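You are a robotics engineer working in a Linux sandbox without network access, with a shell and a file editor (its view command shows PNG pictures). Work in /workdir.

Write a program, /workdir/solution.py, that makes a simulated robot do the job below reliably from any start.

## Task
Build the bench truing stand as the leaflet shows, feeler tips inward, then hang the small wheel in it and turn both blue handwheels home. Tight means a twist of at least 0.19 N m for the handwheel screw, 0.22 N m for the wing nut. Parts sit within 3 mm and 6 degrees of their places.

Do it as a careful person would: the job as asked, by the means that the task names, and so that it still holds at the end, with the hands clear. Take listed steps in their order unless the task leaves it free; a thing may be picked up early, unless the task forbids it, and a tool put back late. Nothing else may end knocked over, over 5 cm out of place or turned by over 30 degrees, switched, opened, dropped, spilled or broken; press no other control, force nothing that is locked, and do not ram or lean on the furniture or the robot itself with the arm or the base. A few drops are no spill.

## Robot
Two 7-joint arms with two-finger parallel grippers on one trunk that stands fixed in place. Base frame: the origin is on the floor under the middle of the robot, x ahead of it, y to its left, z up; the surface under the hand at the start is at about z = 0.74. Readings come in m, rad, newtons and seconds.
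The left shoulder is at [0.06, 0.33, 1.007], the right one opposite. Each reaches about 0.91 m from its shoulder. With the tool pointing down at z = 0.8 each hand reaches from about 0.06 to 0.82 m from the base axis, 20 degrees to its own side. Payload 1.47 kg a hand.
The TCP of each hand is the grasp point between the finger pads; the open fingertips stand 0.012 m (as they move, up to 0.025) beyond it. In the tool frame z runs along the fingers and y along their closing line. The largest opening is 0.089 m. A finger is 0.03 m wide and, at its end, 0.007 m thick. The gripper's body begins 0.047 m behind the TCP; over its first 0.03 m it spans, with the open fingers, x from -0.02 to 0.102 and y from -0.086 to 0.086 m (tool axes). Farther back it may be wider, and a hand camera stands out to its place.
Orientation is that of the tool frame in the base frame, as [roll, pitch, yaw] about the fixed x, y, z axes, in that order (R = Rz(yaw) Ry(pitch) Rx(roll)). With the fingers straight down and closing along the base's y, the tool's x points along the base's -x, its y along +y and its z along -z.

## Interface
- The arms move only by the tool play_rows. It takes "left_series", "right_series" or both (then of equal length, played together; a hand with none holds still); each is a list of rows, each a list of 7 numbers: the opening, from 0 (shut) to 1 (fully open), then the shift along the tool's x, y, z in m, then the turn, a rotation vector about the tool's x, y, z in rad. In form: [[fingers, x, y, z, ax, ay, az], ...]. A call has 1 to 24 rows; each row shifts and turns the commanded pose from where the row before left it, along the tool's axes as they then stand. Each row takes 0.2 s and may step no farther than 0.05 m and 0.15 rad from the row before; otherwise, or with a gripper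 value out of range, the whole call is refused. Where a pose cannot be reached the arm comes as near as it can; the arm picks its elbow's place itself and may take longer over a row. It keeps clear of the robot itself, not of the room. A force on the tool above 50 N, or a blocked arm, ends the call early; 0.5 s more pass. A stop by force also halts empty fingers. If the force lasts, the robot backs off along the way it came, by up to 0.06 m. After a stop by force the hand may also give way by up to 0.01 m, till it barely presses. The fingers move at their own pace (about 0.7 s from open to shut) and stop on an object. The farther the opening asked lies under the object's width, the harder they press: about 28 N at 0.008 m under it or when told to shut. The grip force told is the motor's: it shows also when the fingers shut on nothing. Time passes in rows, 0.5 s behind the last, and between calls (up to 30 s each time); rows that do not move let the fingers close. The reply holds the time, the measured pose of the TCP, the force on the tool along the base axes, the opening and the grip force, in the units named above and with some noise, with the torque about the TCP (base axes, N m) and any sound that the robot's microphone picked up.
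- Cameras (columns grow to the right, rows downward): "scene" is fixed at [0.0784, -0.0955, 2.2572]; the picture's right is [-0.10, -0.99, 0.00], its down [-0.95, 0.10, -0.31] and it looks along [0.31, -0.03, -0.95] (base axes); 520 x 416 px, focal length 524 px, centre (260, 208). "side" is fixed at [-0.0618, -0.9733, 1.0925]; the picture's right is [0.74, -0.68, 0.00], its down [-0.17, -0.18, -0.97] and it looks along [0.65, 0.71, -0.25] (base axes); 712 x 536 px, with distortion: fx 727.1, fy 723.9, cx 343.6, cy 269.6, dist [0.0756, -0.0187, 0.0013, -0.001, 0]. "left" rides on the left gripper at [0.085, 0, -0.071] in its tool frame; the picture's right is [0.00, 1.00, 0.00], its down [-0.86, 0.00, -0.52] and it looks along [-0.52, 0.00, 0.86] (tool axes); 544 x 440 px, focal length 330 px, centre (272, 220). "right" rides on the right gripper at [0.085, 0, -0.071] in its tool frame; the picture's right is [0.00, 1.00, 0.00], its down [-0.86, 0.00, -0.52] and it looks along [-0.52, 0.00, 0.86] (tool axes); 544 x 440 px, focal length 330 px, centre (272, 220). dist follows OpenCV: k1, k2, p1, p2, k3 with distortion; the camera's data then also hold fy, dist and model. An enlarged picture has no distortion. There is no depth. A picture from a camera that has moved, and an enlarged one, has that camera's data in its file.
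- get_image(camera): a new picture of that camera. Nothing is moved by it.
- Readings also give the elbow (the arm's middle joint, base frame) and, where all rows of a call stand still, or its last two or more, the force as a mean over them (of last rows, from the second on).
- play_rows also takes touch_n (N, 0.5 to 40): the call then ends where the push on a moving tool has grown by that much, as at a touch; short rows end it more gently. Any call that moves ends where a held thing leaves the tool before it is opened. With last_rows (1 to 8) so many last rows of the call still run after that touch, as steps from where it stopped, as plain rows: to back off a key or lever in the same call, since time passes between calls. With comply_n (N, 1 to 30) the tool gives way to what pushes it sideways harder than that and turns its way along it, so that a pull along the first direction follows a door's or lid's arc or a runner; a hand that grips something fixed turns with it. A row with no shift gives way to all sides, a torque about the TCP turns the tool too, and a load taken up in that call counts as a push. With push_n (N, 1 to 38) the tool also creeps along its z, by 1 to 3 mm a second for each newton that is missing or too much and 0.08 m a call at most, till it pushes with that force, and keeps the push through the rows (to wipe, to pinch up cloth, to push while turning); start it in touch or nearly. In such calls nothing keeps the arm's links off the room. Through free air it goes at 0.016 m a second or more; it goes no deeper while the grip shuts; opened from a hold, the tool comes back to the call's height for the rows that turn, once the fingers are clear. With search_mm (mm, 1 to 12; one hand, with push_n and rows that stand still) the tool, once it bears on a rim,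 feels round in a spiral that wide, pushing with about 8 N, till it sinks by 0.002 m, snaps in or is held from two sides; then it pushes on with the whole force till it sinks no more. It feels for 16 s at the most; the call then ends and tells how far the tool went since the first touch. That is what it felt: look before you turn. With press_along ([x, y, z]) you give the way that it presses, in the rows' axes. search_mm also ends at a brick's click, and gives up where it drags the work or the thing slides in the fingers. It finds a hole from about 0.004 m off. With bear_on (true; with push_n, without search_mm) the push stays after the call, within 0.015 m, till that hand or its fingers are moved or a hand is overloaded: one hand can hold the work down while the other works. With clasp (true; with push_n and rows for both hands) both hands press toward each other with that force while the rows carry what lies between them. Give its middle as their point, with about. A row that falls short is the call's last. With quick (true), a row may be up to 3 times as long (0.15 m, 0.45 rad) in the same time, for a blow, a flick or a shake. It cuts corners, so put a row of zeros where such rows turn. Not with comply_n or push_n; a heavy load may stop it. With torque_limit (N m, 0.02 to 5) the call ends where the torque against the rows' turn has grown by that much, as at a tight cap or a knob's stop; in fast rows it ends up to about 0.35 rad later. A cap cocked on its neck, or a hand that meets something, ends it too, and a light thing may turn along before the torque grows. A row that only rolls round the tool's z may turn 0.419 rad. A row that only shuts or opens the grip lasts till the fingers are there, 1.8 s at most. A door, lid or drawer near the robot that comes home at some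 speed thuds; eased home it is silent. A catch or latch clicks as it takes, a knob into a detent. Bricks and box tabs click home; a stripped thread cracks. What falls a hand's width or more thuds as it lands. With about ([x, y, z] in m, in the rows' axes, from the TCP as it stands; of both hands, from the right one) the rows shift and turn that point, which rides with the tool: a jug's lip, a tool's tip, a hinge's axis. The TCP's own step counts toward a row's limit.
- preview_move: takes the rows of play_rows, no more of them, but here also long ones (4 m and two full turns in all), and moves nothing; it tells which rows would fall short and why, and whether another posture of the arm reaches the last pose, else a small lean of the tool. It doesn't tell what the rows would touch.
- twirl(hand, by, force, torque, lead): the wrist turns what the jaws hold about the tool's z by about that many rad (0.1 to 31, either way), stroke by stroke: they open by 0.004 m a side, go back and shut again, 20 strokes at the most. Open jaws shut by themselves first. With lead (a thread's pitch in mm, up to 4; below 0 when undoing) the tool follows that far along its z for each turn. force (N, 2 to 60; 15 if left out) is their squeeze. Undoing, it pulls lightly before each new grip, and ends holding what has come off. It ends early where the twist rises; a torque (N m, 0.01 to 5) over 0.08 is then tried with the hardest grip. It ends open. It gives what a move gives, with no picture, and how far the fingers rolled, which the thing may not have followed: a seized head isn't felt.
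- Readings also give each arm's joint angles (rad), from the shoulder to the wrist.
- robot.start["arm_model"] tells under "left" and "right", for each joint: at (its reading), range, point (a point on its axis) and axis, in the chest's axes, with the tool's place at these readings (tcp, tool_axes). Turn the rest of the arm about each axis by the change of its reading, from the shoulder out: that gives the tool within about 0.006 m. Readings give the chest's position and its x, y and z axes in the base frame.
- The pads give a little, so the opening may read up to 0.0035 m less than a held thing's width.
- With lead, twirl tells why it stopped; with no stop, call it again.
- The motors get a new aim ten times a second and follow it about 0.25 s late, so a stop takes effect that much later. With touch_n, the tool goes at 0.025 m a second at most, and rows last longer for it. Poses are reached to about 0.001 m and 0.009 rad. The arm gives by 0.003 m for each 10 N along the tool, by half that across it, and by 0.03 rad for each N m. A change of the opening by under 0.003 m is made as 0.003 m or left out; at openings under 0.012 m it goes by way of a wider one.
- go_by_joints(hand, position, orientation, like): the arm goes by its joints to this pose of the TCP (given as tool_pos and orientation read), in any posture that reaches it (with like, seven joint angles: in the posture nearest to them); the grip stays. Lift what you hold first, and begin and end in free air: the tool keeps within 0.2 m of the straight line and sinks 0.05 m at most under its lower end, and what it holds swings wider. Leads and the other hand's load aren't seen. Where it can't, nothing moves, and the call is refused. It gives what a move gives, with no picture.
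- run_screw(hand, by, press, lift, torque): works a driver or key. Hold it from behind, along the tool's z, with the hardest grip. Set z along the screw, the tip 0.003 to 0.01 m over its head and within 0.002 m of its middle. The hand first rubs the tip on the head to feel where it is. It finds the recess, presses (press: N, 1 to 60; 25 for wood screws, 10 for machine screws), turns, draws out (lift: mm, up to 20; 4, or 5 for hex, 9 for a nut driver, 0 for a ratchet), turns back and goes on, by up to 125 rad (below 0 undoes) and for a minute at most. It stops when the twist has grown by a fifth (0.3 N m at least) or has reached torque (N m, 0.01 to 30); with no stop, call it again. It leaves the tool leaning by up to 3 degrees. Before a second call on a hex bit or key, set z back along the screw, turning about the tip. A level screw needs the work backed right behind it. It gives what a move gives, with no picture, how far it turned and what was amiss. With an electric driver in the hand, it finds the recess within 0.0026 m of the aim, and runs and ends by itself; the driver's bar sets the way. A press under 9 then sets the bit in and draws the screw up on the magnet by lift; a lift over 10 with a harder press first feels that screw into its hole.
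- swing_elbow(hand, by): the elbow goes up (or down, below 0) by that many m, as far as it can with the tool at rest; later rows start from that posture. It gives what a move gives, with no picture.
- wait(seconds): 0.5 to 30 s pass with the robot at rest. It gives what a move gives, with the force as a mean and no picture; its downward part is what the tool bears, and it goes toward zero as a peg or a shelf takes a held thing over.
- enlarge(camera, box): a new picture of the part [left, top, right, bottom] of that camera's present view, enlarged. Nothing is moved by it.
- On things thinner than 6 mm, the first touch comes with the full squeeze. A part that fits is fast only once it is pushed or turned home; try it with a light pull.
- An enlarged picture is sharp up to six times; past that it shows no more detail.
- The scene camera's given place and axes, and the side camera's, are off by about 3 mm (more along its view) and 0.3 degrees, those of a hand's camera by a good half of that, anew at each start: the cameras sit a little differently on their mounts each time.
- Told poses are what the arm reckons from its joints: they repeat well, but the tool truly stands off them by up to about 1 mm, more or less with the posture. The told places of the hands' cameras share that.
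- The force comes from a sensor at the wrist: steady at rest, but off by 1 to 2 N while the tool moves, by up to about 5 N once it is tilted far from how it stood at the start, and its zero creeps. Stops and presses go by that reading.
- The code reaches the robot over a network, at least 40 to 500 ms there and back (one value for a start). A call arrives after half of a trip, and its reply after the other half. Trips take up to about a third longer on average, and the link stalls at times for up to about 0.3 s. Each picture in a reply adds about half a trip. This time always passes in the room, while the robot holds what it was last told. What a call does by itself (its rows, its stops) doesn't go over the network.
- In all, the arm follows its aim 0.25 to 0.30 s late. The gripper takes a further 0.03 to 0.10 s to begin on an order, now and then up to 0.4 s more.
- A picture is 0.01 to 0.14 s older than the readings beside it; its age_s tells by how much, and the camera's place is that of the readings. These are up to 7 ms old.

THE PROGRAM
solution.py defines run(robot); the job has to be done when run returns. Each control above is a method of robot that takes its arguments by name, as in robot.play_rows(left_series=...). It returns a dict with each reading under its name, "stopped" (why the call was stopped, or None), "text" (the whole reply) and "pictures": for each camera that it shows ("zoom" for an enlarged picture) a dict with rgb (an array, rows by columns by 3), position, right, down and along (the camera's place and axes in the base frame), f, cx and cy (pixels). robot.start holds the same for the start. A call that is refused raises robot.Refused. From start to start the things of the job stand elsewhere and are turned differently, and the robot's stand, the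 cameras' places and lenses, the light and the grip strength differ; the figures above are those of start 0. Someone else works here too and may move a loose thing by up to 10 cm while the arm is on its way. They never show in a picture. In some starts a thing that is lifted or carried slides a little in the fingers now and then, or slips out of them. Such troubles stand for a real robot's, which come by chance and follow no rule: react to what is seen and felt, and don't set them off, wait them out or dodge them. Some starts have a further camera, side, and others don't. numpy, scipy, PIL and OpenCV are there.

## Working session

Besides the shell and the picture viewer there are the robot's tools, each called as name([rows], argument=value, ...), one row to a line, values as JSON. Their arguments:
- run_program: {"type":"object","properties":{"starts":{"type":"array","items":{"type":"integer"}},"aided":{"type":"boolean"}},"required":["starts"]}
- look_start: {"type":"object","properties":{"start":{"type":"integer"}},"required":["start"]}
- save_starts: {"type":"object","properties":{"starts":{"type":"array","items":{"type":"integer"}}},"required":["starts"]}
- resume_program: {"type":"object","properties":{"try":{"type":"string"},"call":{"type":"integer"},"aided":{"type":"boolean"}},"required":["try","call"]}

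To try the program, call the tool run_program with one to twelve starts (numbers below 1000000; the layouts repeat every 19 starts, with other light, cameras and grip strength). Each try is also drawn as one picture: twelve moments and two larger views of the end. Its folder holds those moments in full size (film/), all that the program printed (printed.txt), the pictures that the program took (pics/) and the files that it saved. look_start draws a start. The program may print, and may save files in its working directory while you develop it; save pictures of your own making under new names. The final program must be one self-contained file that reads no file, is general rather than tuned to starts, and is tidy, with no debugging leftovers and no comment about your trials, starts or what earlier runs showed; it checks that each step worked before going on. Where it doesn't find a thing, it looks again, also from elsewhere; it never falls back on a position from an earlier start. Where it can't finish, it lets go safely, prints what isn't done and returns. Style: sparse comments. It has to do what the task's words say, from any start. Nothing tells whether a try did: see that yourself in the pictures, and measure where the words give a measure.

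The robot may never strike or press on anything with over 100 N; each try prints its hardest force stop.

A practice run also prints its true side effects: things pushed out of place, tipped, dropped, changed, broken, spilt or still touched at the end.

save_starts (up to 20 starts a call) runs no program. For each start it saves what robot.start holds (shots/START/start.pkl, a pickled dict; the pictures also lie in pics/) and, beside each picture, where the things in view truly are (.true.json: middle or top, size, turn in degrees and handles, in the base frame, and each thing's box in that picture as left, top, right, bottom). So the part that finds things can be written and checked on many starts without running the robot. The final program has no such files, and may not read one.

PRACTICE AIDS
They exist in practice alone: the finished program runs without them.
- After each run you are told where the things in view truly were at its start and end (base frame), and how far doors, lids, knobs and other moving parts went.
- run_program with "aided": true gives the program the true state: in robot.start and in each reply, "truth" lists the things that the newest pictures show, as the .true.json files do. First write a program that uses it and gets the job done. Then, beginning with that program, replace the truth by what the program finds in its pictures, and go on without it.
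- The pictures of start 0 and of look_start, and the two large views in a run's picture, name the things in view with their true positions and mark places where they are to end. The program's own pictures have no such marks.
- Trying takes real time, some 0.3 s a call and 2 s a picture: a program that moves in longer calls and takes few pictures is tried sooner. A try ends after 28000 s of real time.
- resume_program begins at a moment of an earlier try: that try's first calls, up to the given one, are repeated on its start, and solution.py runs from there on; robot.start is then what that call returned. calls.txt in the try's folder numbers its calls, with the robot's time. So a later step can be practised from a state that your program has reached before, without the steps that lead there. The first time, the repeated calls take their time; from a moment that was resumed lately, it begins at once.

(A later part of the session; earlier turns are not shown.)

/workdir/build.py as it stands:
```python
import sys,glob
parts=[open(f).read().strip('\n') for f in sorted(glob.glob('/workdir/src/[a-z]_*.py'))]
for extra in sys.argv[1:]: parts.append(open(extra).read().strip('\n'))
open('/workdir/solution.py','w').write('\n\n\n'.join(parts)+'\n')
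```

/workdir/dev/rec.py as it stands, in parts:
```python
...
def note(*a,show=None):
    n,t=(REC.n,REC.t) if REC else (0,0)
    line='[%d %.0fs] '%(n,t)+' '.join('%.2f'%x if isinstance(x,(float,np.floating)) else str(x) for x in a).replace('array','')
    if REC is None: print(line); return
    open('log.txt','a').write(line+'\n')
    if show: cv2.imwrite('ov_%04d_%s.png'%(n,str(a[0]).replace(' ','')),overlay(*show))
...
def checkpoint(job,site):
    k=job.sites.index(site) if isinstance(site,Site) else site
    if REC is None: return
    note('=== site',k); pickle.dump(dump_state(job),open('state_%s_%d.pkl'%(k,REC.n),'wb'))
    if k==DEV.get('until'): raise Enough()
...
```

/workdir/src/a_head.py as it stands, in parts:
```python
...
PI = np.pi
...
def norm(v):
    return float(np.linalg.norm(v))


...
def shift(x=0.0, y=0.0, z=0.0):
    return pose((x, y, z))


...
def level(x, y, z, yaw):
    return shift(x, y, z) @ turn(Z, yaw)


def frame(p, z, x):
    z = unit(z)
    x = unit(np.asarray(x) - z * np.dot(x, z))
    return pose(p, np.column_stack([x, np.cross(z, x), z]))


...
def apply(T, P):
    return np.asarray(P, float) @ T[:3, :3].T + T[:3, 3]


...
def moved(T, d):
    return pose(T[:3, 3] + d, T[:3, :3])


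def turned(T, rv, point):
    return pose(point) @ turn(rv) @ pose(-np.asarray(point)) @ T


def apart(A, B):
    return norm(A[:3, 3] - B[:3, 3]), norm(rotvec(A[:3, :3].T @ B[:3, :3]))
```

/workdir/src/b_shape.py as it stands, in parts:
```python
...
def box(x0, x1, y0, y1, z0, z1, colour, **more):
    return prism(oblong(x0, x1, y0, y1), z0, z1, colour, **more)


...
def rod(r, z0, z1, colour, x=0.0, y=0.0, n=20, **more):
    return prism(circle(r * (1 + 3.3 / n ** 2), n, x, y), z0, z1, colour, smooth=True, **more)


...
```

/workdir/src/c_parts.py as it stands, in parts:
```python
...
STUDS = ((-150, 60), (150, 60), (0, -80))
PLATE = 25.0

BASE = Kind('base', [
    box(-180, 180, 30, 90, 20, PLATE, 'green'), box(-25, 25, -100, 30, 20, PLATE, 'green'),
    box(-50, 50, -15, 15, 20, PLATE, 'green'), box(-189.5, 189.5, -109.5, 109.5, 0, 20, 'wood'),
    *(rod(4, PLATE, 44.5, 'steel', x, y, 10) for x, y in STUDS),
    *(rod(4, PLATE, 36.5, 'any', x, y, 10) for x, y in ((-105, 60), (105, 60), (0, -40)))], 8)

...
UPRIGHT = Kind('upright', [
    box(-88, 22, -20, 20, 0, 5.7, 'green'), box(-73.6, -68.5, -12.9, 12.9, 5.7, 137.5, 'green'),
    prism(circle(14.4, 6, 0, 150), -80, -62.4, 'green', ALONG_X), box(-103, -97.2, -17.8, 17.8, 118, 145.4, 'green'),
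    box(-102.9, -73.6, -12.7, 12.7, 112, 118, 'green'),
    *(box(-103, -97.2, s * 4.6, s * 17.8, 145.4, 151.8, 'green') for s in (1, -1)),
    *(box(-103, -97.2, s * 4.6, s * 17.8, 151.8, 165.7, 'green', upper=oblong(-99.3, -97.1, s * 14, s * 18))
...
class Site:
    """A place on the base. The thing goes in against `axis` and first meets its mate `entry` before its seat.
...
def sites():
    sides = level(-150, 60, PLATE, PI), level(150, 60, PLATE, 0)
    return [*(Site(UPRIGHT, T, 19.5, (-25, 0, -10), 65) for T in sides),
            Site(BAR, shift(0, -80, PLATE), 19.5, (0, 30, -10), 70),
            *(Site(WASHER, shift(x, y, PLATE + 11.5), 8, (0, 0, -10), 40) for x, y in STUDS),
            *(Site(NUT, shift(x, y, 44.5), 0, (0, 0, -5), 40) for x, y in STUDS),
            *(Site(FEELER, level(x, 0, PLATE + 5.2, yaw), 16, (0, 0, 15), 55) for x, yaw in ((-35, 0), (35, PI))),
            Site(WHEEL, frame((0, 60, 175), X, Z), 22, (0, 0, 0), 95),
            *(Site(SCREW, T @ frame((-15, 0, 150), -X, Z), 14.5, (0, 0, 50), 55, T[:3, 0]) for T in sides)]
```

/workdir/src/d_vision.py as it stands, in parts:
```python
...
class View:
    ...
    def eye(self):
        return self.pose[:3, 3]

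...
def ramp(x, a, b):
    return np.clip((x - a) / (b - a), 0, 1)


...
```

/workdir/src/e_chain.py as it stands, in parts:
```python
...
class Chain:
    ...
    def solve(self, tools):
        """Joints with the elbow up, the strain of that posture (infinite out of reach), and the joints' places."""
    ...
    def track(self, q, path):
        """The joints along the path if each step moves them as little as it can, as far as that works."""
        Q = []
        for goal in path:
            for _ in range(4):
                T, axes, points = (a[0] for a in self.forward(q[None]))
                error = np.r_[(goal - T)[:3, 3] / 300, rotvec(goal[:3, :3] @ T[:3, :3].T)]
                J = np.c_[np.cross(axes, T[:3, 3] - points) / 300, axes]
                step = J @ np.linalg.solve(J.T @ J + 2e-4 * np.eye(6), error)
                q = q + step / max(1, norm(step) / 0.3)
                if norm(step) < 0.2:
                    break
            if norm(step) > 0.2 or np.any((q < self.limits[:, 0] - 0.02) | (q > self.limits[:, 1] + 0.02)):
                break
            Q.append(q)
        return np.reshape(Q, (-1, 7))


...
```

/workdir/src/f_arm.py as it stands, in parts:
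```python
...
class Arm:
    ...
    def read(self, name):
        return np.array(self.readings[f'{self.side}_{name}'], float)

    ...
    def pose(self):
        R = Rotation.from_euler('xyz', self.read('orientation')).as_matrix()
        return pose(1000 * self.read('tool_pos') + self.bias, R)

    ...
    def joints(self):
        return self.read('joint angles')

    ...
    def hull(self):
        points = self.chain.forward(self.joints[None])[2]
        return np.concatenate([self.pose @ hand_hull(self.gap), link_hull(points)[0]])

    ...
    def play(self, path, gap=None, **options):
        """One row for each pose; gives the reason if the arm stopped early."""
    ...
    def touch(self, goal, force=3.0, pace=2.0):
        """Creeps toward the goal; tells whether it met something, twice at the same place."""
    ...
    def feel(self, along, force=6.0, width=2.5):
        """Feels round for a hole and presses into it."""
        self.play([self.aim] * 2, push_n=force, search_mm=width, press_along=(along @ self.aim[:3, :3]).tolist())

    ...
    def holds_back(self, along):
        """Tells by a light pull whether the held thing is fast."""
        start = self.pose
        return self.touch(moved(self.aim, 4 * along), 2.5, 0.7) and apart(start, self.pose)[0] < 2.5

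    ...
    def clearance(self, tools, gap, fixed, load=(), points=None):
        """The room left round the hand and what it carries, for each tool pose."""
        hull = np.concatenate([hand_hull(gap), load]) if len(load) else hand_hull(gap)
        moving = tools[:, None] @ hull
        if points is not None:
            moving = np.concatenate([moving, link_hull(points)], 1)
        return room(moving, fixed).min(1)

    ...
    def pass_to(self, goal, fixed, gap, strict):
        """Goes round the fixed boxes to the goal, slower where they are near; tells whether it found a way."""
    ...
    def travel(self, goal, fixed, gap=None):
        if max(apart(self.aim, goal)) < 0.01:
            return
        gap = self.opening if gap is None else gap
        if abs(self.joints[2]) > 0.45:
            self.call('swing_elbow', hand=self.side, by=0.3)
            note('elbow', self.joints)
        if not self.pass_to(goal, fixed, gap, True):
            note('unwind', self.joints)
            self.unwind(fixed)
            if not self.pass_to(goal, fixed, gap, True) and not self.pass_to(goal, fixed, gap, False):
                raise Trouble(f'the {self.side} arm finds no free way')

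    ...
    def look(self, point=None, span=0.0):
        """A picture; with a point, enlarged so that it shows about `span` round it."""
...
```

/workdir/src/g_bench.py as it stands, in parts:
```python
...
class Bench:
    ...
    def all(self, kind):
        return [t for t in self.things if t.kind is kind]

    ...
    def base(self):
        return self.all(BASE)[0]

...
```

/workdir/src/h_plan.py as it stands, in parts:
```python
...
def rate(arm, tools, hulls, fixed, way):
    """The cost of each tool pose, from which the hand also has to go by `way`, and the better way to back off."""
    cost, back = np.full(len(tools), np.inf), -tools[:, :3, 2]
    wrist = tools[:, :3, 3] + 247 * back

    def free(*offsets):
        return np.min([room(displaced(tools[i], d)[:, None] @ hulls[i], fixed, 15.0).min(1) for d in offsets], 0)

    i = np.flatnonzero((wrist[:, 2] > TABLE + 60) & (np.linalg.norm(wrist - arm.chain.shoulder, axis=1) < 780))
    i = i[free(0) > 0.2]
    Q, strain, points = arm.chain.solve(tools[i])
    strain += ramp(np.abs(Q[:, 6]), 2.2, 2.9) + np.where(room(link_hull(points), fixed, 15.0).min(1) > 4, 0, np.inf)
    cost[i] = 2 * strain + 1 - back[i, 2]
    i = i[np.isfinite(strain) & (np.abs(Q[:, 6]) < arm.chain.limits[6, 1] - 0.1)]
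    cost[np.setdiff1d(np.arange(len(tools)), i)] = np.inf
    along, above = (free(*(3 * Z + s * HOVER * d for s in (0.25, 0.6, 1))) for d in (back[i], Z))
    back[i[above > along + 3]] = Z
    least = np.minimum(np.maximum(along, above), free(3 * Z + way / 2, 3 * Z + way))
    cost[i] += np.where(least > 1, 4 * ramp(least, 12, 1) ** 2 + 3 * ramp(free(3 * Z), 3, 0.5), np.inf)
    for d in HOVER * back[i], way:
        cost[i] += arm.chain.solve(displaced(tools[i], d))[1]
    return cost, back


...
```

View /tmp/m.png

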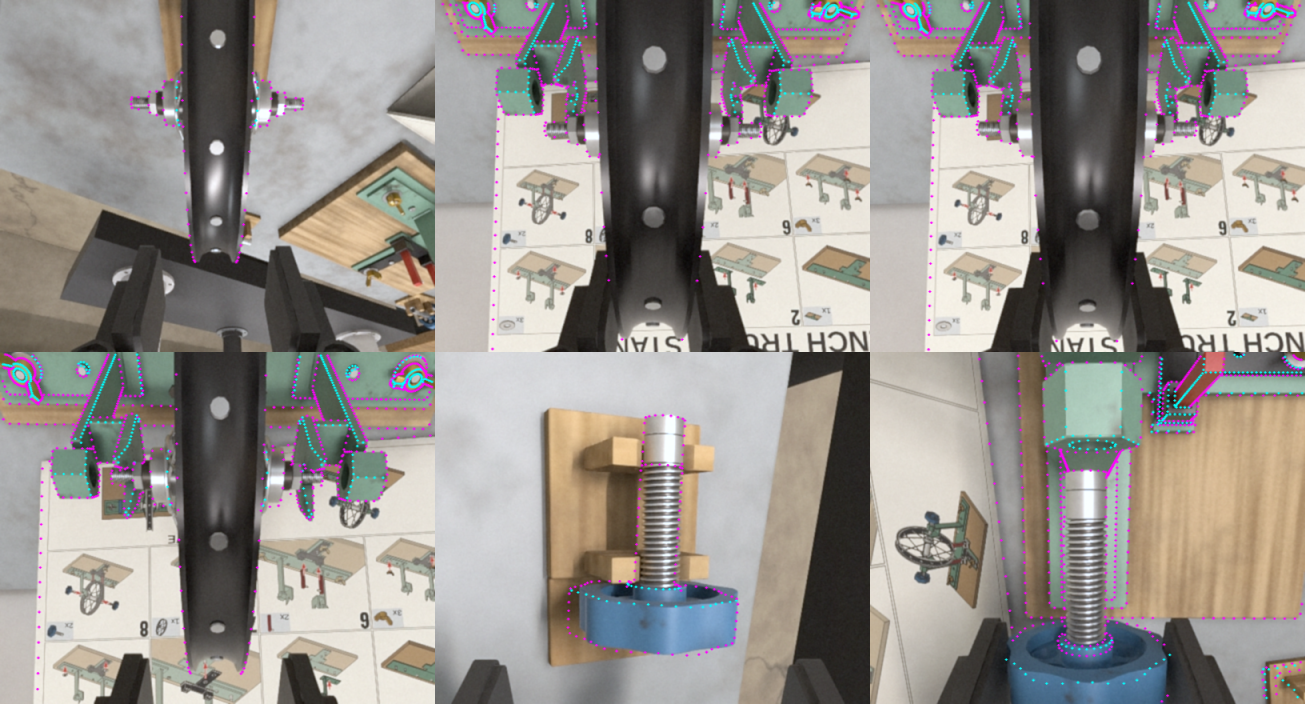

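```bash
cd /workdir && python3 - <<'E'
p='src/c_parts.py'; s=open(p).read()
s=s.replace("PLATE = 25.0\n","PLATE, FOOT = 26.0, 32.0\n")
s=s.replace("box(-180, 180, 30, 90, 20, PLATE, 'green'), box(-25, 25, -100, 30, 20, PLATE, 'green'),\n    box(-50, 50, -15, 15, 20, PLATE, 'green')","box(-180, 180, 30, 90, 20, 25.3, 'green'), box(-25, 25, -100, 30, 20, 25.3, 'green'),\n    box(-50, 50, -15, 15, 20, 25.3, 'green')")
s=s.replace("rod(4, PLATE, 44.5","rod(4, 25.3, 44.5").replace("rod(4, PLATE, 36.5","rod(4, 25.3, 36.5")
s=s.replace("Site(UPRIGHT, T, 19.5,","Site(UPRIGHT, T, 18.5,").replace("shift(0, -80, PLATE), 19.5,","shift(0, -80, PLATE), 18.5,")
s=s.replace("shift(x, y, PLATE + 11.5), 8,","shift(x, y, FOOT + 5), 7.5,").replace("level(x, 0, PLATE + 5.2, yaw)","level(x, 0, FOOT, yaw)").replace("frame((0, 60, 175), X, Z)","frame((0, 60, PLATE + 150), X, Z)")
open(p,'w').write(s)

p='src/e_chain.py'; s=open(p).read()
old=s[s.index("                step = J @ np.linalg.solve(J.T @ J"):s.index("            Q.append(q)")]
new='''                for _ in range(2):
                    step = J @ np.linalg.solve(J.T @ J + 2e-4 * np.eye(6), error)
                    J[np.where(step < 0, q <= self.limits[:, 0], q >= self.limits[:, 1])] = 0
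                    if J.any(1).all():
                        break
                q = np.clip(q + step / max(1, norm(step) / 0.3), *self.limits.T)
                if norm(step) < 0.2 and norm(error) < 0.2:
                    break
            else:
                break
'''
s=s.replace(old,new)
open(p,'w').write(s)

p='src/h_plan.py'; s=open(p).read()
s=s.replace("strain += ramp(np.abs(Q[:, 6]), 2.2, 2.9) +","strain += 2 * ramp(np.abs(Q[:, 6]), 1.9, 2.8) +")
s=s.replace("arm.chain.limits[6, 1] - 0.1)]","arm.chain.limits[6, 1] - 0.2)]")
open(p,'w').write(s)

p='src/f_arm.py'; s=open(p).read()
s=s.replace('''        gap = self.opening if gap is None else gap
        if abs(self.joints[2])''','''        gap = self.opening if gap is None else gap
        if np.all(np.less(apart(self.aim, goal), (40, 0.3))) and self.pass_to(goal, fixed, gap, False):
            return
        if abs(self.joints[2])''')
open(p,'w').write(s)
E
cat > dev/x3.py <<'E'
site=job.sites[12]; arm=[a for a in job.arms if a.held][0]; axis=job.bench.base.pose[:3,:3]@site.axis
tool=moved(arm.aim,-17*axis)
def st(w): note(w,'left %.2f'%((arm.pose-tool)[:3,3]@axis),(arm.pose-tool)[:3,3],arm.force,'tw %.3f'%(arm.read('moment')@axis),'gap %.1f'%arm.gap,arm.joints)
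arm.touch(moved(tool,-12*axis),3,1.5); st('touch')
arm.feel(-axis,5,4); st('felt')
arm.look(apply(arm.pose@arm.grip,(0,0,40)),60)
checkpoint(job,'screwin')
point=(arm.pose@arm.grip)[:3,3]; T0=arm.aim; fixed=job.bench.hull(arm.held)
ang=np.arange(-18,19)*PI/18; tools=np.array([turned(T0,-axis*a,point) for a in ang])
note('clear',arm.clearance(tools,54,fixed).round(),len(arm.chain.track(arm.joints,tools[18:])),len(arm.chain.track(arm.joints,tools[18::-1])))
for k in range(4):
    T0=arm.aim; point=(arm.pose@arm.grip)[:3,3]
    arm.play([turned(T0,-axis*a,point) for a in (.08,.16,.24)],push_n=5,press_along=(-axis@T0[:3,:3]).tolist()); st('turn')
note(arm.holds_back(axis)); st('pulled')
arm.look(apply(arm.pose@arm.grip,(0,0,40)),60)
E
echo '{"state":"021_start11/state_screwover_609.pkl","script":"x3.py"}' > dev/conf.json && python3 build.py dev/rec.py && python3 -c "import solution"
```

```text
(no output)
```

resume_program(try="021_start11", call=609)

```text
start 11: the program ran to its end; ended at 1168 s after 11 calls; force stops 0; side effects: ts screw2 is still touched; picture: runs/022_start11/film.png
truly, at the start (base frame, m): stand base middle [0.449, 0.017, 0.762], turned -92.0 degrees; stand upright middle [0.549, -0.217, 0.823], turned -4.0 degrees; stand upright middle [0.5, 0.27, 0.823], turned 21.0 degrees; stud washer middle [0.586, -0.332, 0.759], turned -86.0 degrees; stud washer middle [0.531, -0.336, 0.759], turned -86.0 degrees; stud washer middle [0.476, -0.339, 0.759], turned -86.0 degrees; gauge bar middle [0.318, -0.402, 0.751], turned -1.0 degrees; rim feeler middle [0.416, -0.399, 0.785], turned 4.0 degrees; rim feeler middle [0.412, -0.343, 0.785], turned 4.0 degrees; small spoked wheel middle [0.555, 0.456, 0.858], turned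 -148.0 degrees; wing nut middle [0.528, -0.471, 0.748], turned -157.0 degrees; wing nut middle [0.443, -0.225, 0.748], turned 179.0 degrees; wing nut middle [0.651, -0.252, 0.748], turned -116.0 degrees; handwheel screw middle [0.307, -0.238, 0.773], turned -169.0 degrees; handwheel screw middle [0.327, 0.291, 0.773], turned 14.0 degrees; wing nut board middle [0.503, -0.365, 0.754], turned -86.0 degrees
truly, at the end (base frame, m): stand base middle [0.45, 0.017, 0.762], turned -92.0 degrees; stand upright middle [0.506, -0.094, 0.849], turned 92.0 degrees; stand upright middle [0.514, 0.124, 0.849], turned -127.0 degrees; stud washer middle [0.37, 0.02, 0.773], turned -43.0 degrees; stud washer middle [0.515, 0.164, 0.773], turned -63.0 degrees; stud washer middle [0.504, -0.135, 0.773], turned -31.0 degrees; gauge bar middle [0.408, 0.019, 0.777], turned -93.0 degrees; rim feeler middle [0.448, -0.025, 0.807], turned 87.0 degrees; rim feeler middle [0.451, 0.045, 0.807], turned 88.0 degrees; small spoked wheel middle [0.51, 0.014, 0.916], turned 178.0 degrees; wing nut middle [0.37, 0.02, 0.785], turned -163.0 degrees; wing nut middle [0.515, 0.165, 0.785], turned 78.0 degrees; wing nut middle [0.504, -0.135, 0.785], turned -146.0 degrees; handwheel screw middle [0.307, -0.238, 0.773], turned -169.0 degrees; handwheel screw middle [0.513, 0.108, 0.916], turned -1.0 degrees; leaflet middle [0.686, 0.048, 0.873], turned -88.0 degrees
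```

```bash
cd /workdir && ./lg 022 270; ./mm 3 0.8 $(ls runs/022*/pics/*.png | tail -2 | cut -c6-)
```

```text
[609 0s] resumed 1150.20 1150.20
[611 1153s] touch left 14.65 [-0.04 14.66 -0.18] [ 1.1  0.4 -1.6] tw 0.151 gap 54.1 [ 0.16  0.05  0.06  2.13  0.39  0.94 -1.62]
[612 1160s]   reply play_rows stopped in row 2 (left hand): it sank and bears again, or is held from two sides  
[612 1160s] felt left -13.27 [ -1.04 -13.24   2.22] [ 0.6  1.1 -1.2] tw 0.159 gap 53.7 [ 0.18  0.07  0.09  2.11  0.4   0.93 -1.58]
[613 1160s] === site screwin
[613 1160s] clear [-126. -128. -122. -106.  -82.  -54.  -48.  -53.  -52.  -45.  -49.  -54.  -24.    0.   18.   17.   17.   17.   17.   17.   17.   17.   18.   18.   17.   17.   17.   17.   17.   17.  -16.  -49.  -81.
 -106. -122. -128. -126.] 4 7
[614 1162s] turn left -13.40 [ -4.54 -13.24   2.12] [-1.6  4.7  0.2] tw 0.236 gap 53.7 [ 0.21 -0.07  0.11  2.34  0.46  0.61 -1.67]
[615 1164s] turn left -13.52 [ -8.04 -13.24   0.72] [-1.   5.3  0.7] tw 0.153 gap 53.7 [ 0.28 -0.15  0.13  2.52  0.66  0.26 -1.86]
[616 1165s] turn left -13.73 [-10.94 -13.34  -0.98] [-1.3  2.2 -0.4] tw 0.161 gap 53.7 [ 0.59 -0.1  -0.02  2.46  1.82 -0.04 -2.99]
[617 1166s] turn left -13.73 [-10.94 -13.34  -1.08] [-3.9  4.4  1.7] tw 0.184 gap 53.7 [ 0.59 -0.1  -0.01  2.45  1.87 -0.04 -3.04]
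[619 1168s] True
[619 1168s] pulled left -13.73 [-10.94 -13.34  -1.08] [-1.   0.2 -0.2] tw 0.063 gap 53.7 [ 0.58 -0.1  -0.01  2.45  1.87 -0.04 -3.04]
['681_zoom.png', '688_zoom.png']
```

View /tmp/m.png

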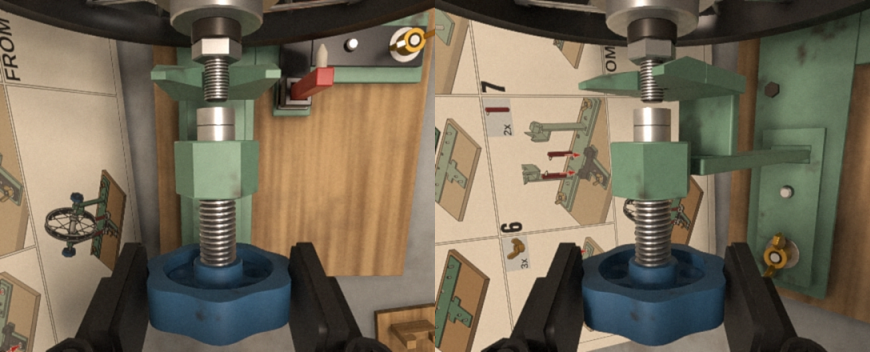

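```bash
cd /workdir; ls; wc -l src/*.py dev/*.py; cat build.py; cat dev/rec.py; cat dev/conf.json
```

```text
__pycache__
build.py
dev
lg
mm
mont.py
motion.py
pics
runs
shots
show_truth.py
solution.py
src
start0
    98 src/a_head.py
   143 src/b_shape.py
    32 src/c_hand.py
   187 src/c_parts.py
   164 src/d_vision.py
   151 src/d_wfit.py
    93 src/e_chain.py
   264 src/f_arm.py
   141 src/g_bench.py
   137 src/h_plan.py
   324 src/i_job.py
   104 dev/calib.py
    37 dev/lib.py
    45 dev/models0.py
    66 dev/rec.py
    29 dev/rect.py
    42 dev/t_adj.py
    22 dev/t_chain.py
    12 dev/t_crop.py
     9 dev/t_maps.py
    16 dev/t_nut.py
    23 dev/t_plan.py
    18 dev/t_stock.py
    52 dev/x1.py
    18 dev/x2.py
    15 dev/x3.py
    13 dev/x4.py
  2255 total
import sys,glob
parts=[open(f).read().strip('\n') for f in sorted(glob.glob('/workdir/src/[a-z]_*.py'))]
for extra in sys.argv[1:]: parts.append(open(extra).read().strip('\n'))
open('/workdir/solution.py','w').write('\n\n\n'.join(parts)+'\n')
import pickle,time,os,sys,traceback,json,glob
np.set_printoptions(precision=2,suppress=True,linewidth=200)
DEV=json.load(open('/workdir/dev/conf.json'))
class Rec:
    def __init__(s,robot):
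        s.robot=robot; s.start=robot.start; s.Refused=robot.Refused; s.n=0; s.t=0; s.rd={k:v for k,v in robot.start.items() if k!='pictures'}; s.shots=[]
    def __getattr__(s,name):
        f=getattr(s.robot,name)
        def g(**k):
            s.n+=1; r=f(**k); s.t=r.get('t',s.t)
            s.rd.update({a:b for a,b in r.items() if a!='pictures'})
            ex={a:b for a,b in r.items() if not a.startswith(('left','right','chest','pictures','text','stopped','truth')) and a!='t' and name not in('preview_move','enlarge') and 'since the first' not in a}
            st=(r.get('stopped') or '').replace('the force on the tool changed by as much as was asked','touch').split('; the commanded')[0]
            if (st and 'touch' not in st) or ex or name=='twirl' or 'search_mm' in k: note('  reply',name,st[:140],ex or '',[l for l in r['text'].split('\n') if not l.startswith(('left','right','chest','t:','stopped in'))] if name=='twirl' else '')
            if name=='preview_move' and 'fall short' in r['text']: note('  preview',r['text'][:300].replace('\n',' '),np.array(s.rd[list(k)[0][:-7]+'_joint angles']))
            if name in('get_image','enlarge'):
                p=list(r['pictures'].values())[0]
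                s.shots.append(dict(n=s.n,cam=k['camera'],rd={a:b for a,b in s.rd.items() if a!='arm_model'},pic={a:b for a,b in p.items() if a!='rgb'}))
                pickle.dump(s.shots,open('shots.pkl','wb'))
            return r
        return g
REC=None
def overlay(view,items,gamma=0.8):
    im=np.ascontiguousarray((255*np.clip(view.image/255,0,1)**gamma).astype(np.uint8)[:,:,::-1])
    for sh,T in items:
        i,o=visible_edges(sh,T,view,[x for x in items if x[1] is not T]+view.blocks)
        for (u,v),oo in zip(view.project(apply(T,sh.points[i])),o):
            cv2.circle(im,(int((u-.5)*8),int((v-.5)*8)),8,(255,0,255) if oo else (255,255,0),-1,cv2.LINE_AA,3)
    return im
def note(*a,show=None):
    n,t=(REC.n,REC.t) if REC else (0,0)
    line='[%d %.0fs] '%(n,t)+' '.join('%.2f'%x if isinstance(x,(float,np.floating)) else str(x) for x in a).replace('array','')
    if REC is None: print(line); return
    open('log.txt','a').write(line+'\n')
    if show: cv2.imwrite('ov_%04d_%s.png'%(n,str(a[0]).replace(' ','')),overlay(*show))
KINDS={k.name:k for k in (BASE,LEAFLET,TRAY,UPRIGHT,BAR,WASHER,NUT,FEELER,SCREW,WHEEL,CRADLE,CHOCK)}
def dump_state(job):
    b=job.bench; ix=lambda t:None if t is None else b.things.index(t)
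    return dict(n=REC.n,things=[{**t.__dict__,'kind':t.kind.name} for t in b.things],sites=[{k:v for k,v in s.__dict__.items() if k in('done',)}|dict(thing=ix(s.thing)) for s in job.sites],
      arms=[{k:v for k,v in a.__dict__.items() if k not in('robot','readings','chain','held')}|dict(held=ix(a.held)) for a in job.arms],rd={k:v for k,v in job.arms[0].readings.items() if k!='pictures'})
def load_state(robot,st):
    class S: pass
    r=S(); r.start={**st['rd'],'pictures':{a['side']:a['lens'] for a in st['arms']}}
    job=Job(r); b=job.bench
    for d in st['things']:
        t=Thing(KINDS[d['kind']],d['pose']); t.__dict__.update({k:v for k,v in d.items() if k!='kind'}); b.things.append(t)
    for s,d in zip(job.sites,st['sites']): s.__dict__.update(d); s.thing=None if d['thing'] is None else b.things[d['thing']]
    for a,d in zip(job.arms,st['arms']): a.__dict__.update(d); a.robot=robot; a.held=None if d['held'] is None else b.things[d['held']]
    return job
class Enough(BaseException): pass
def checkpoint(job,site):
    k=job.sites.index(site) if isinstance(site,Site) else site
    if REC is None: return
    note('=== site',k); pickle.dump(dump_state(job),open('state_%s_%d.pkl'%(k,REC.n),'wb'))
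    if k==DEV.get('until'): raise Enough()
def run(robot):
    global REC
    REC=Rec(robot)
    if DEV.get('state'):
        st=pickle.load(open(glob.glob('/workdir/runs/'+DEV['state'])[0],'rb')); REC.n=DEV.get('call',st['n']); st['rd'].update({k:v for k,v in robot.start.items() if k!='pictures'}); REC.rd.update(st['rd']); job=load_state(REC,st); note('resumed',st['rd']['t'],robot.start.get('t'))
    else: job=Job(REC)
    for k in DEV.get('skip',[]): job.sites[k].skip=True
    try:
        exec(open('/workdir/dev/'+DEV['script']).read(),globals()|dict(job=job)) if DEV.get('script') else job.work()
    except Enough: pass
    except Exception: note(traceback.format_exc()); print('FAILED',traceback.format_exc().split('\n')[-2])
{"state":"021_start11/state_screwover_609.pkl","script":"x3.py"}
```

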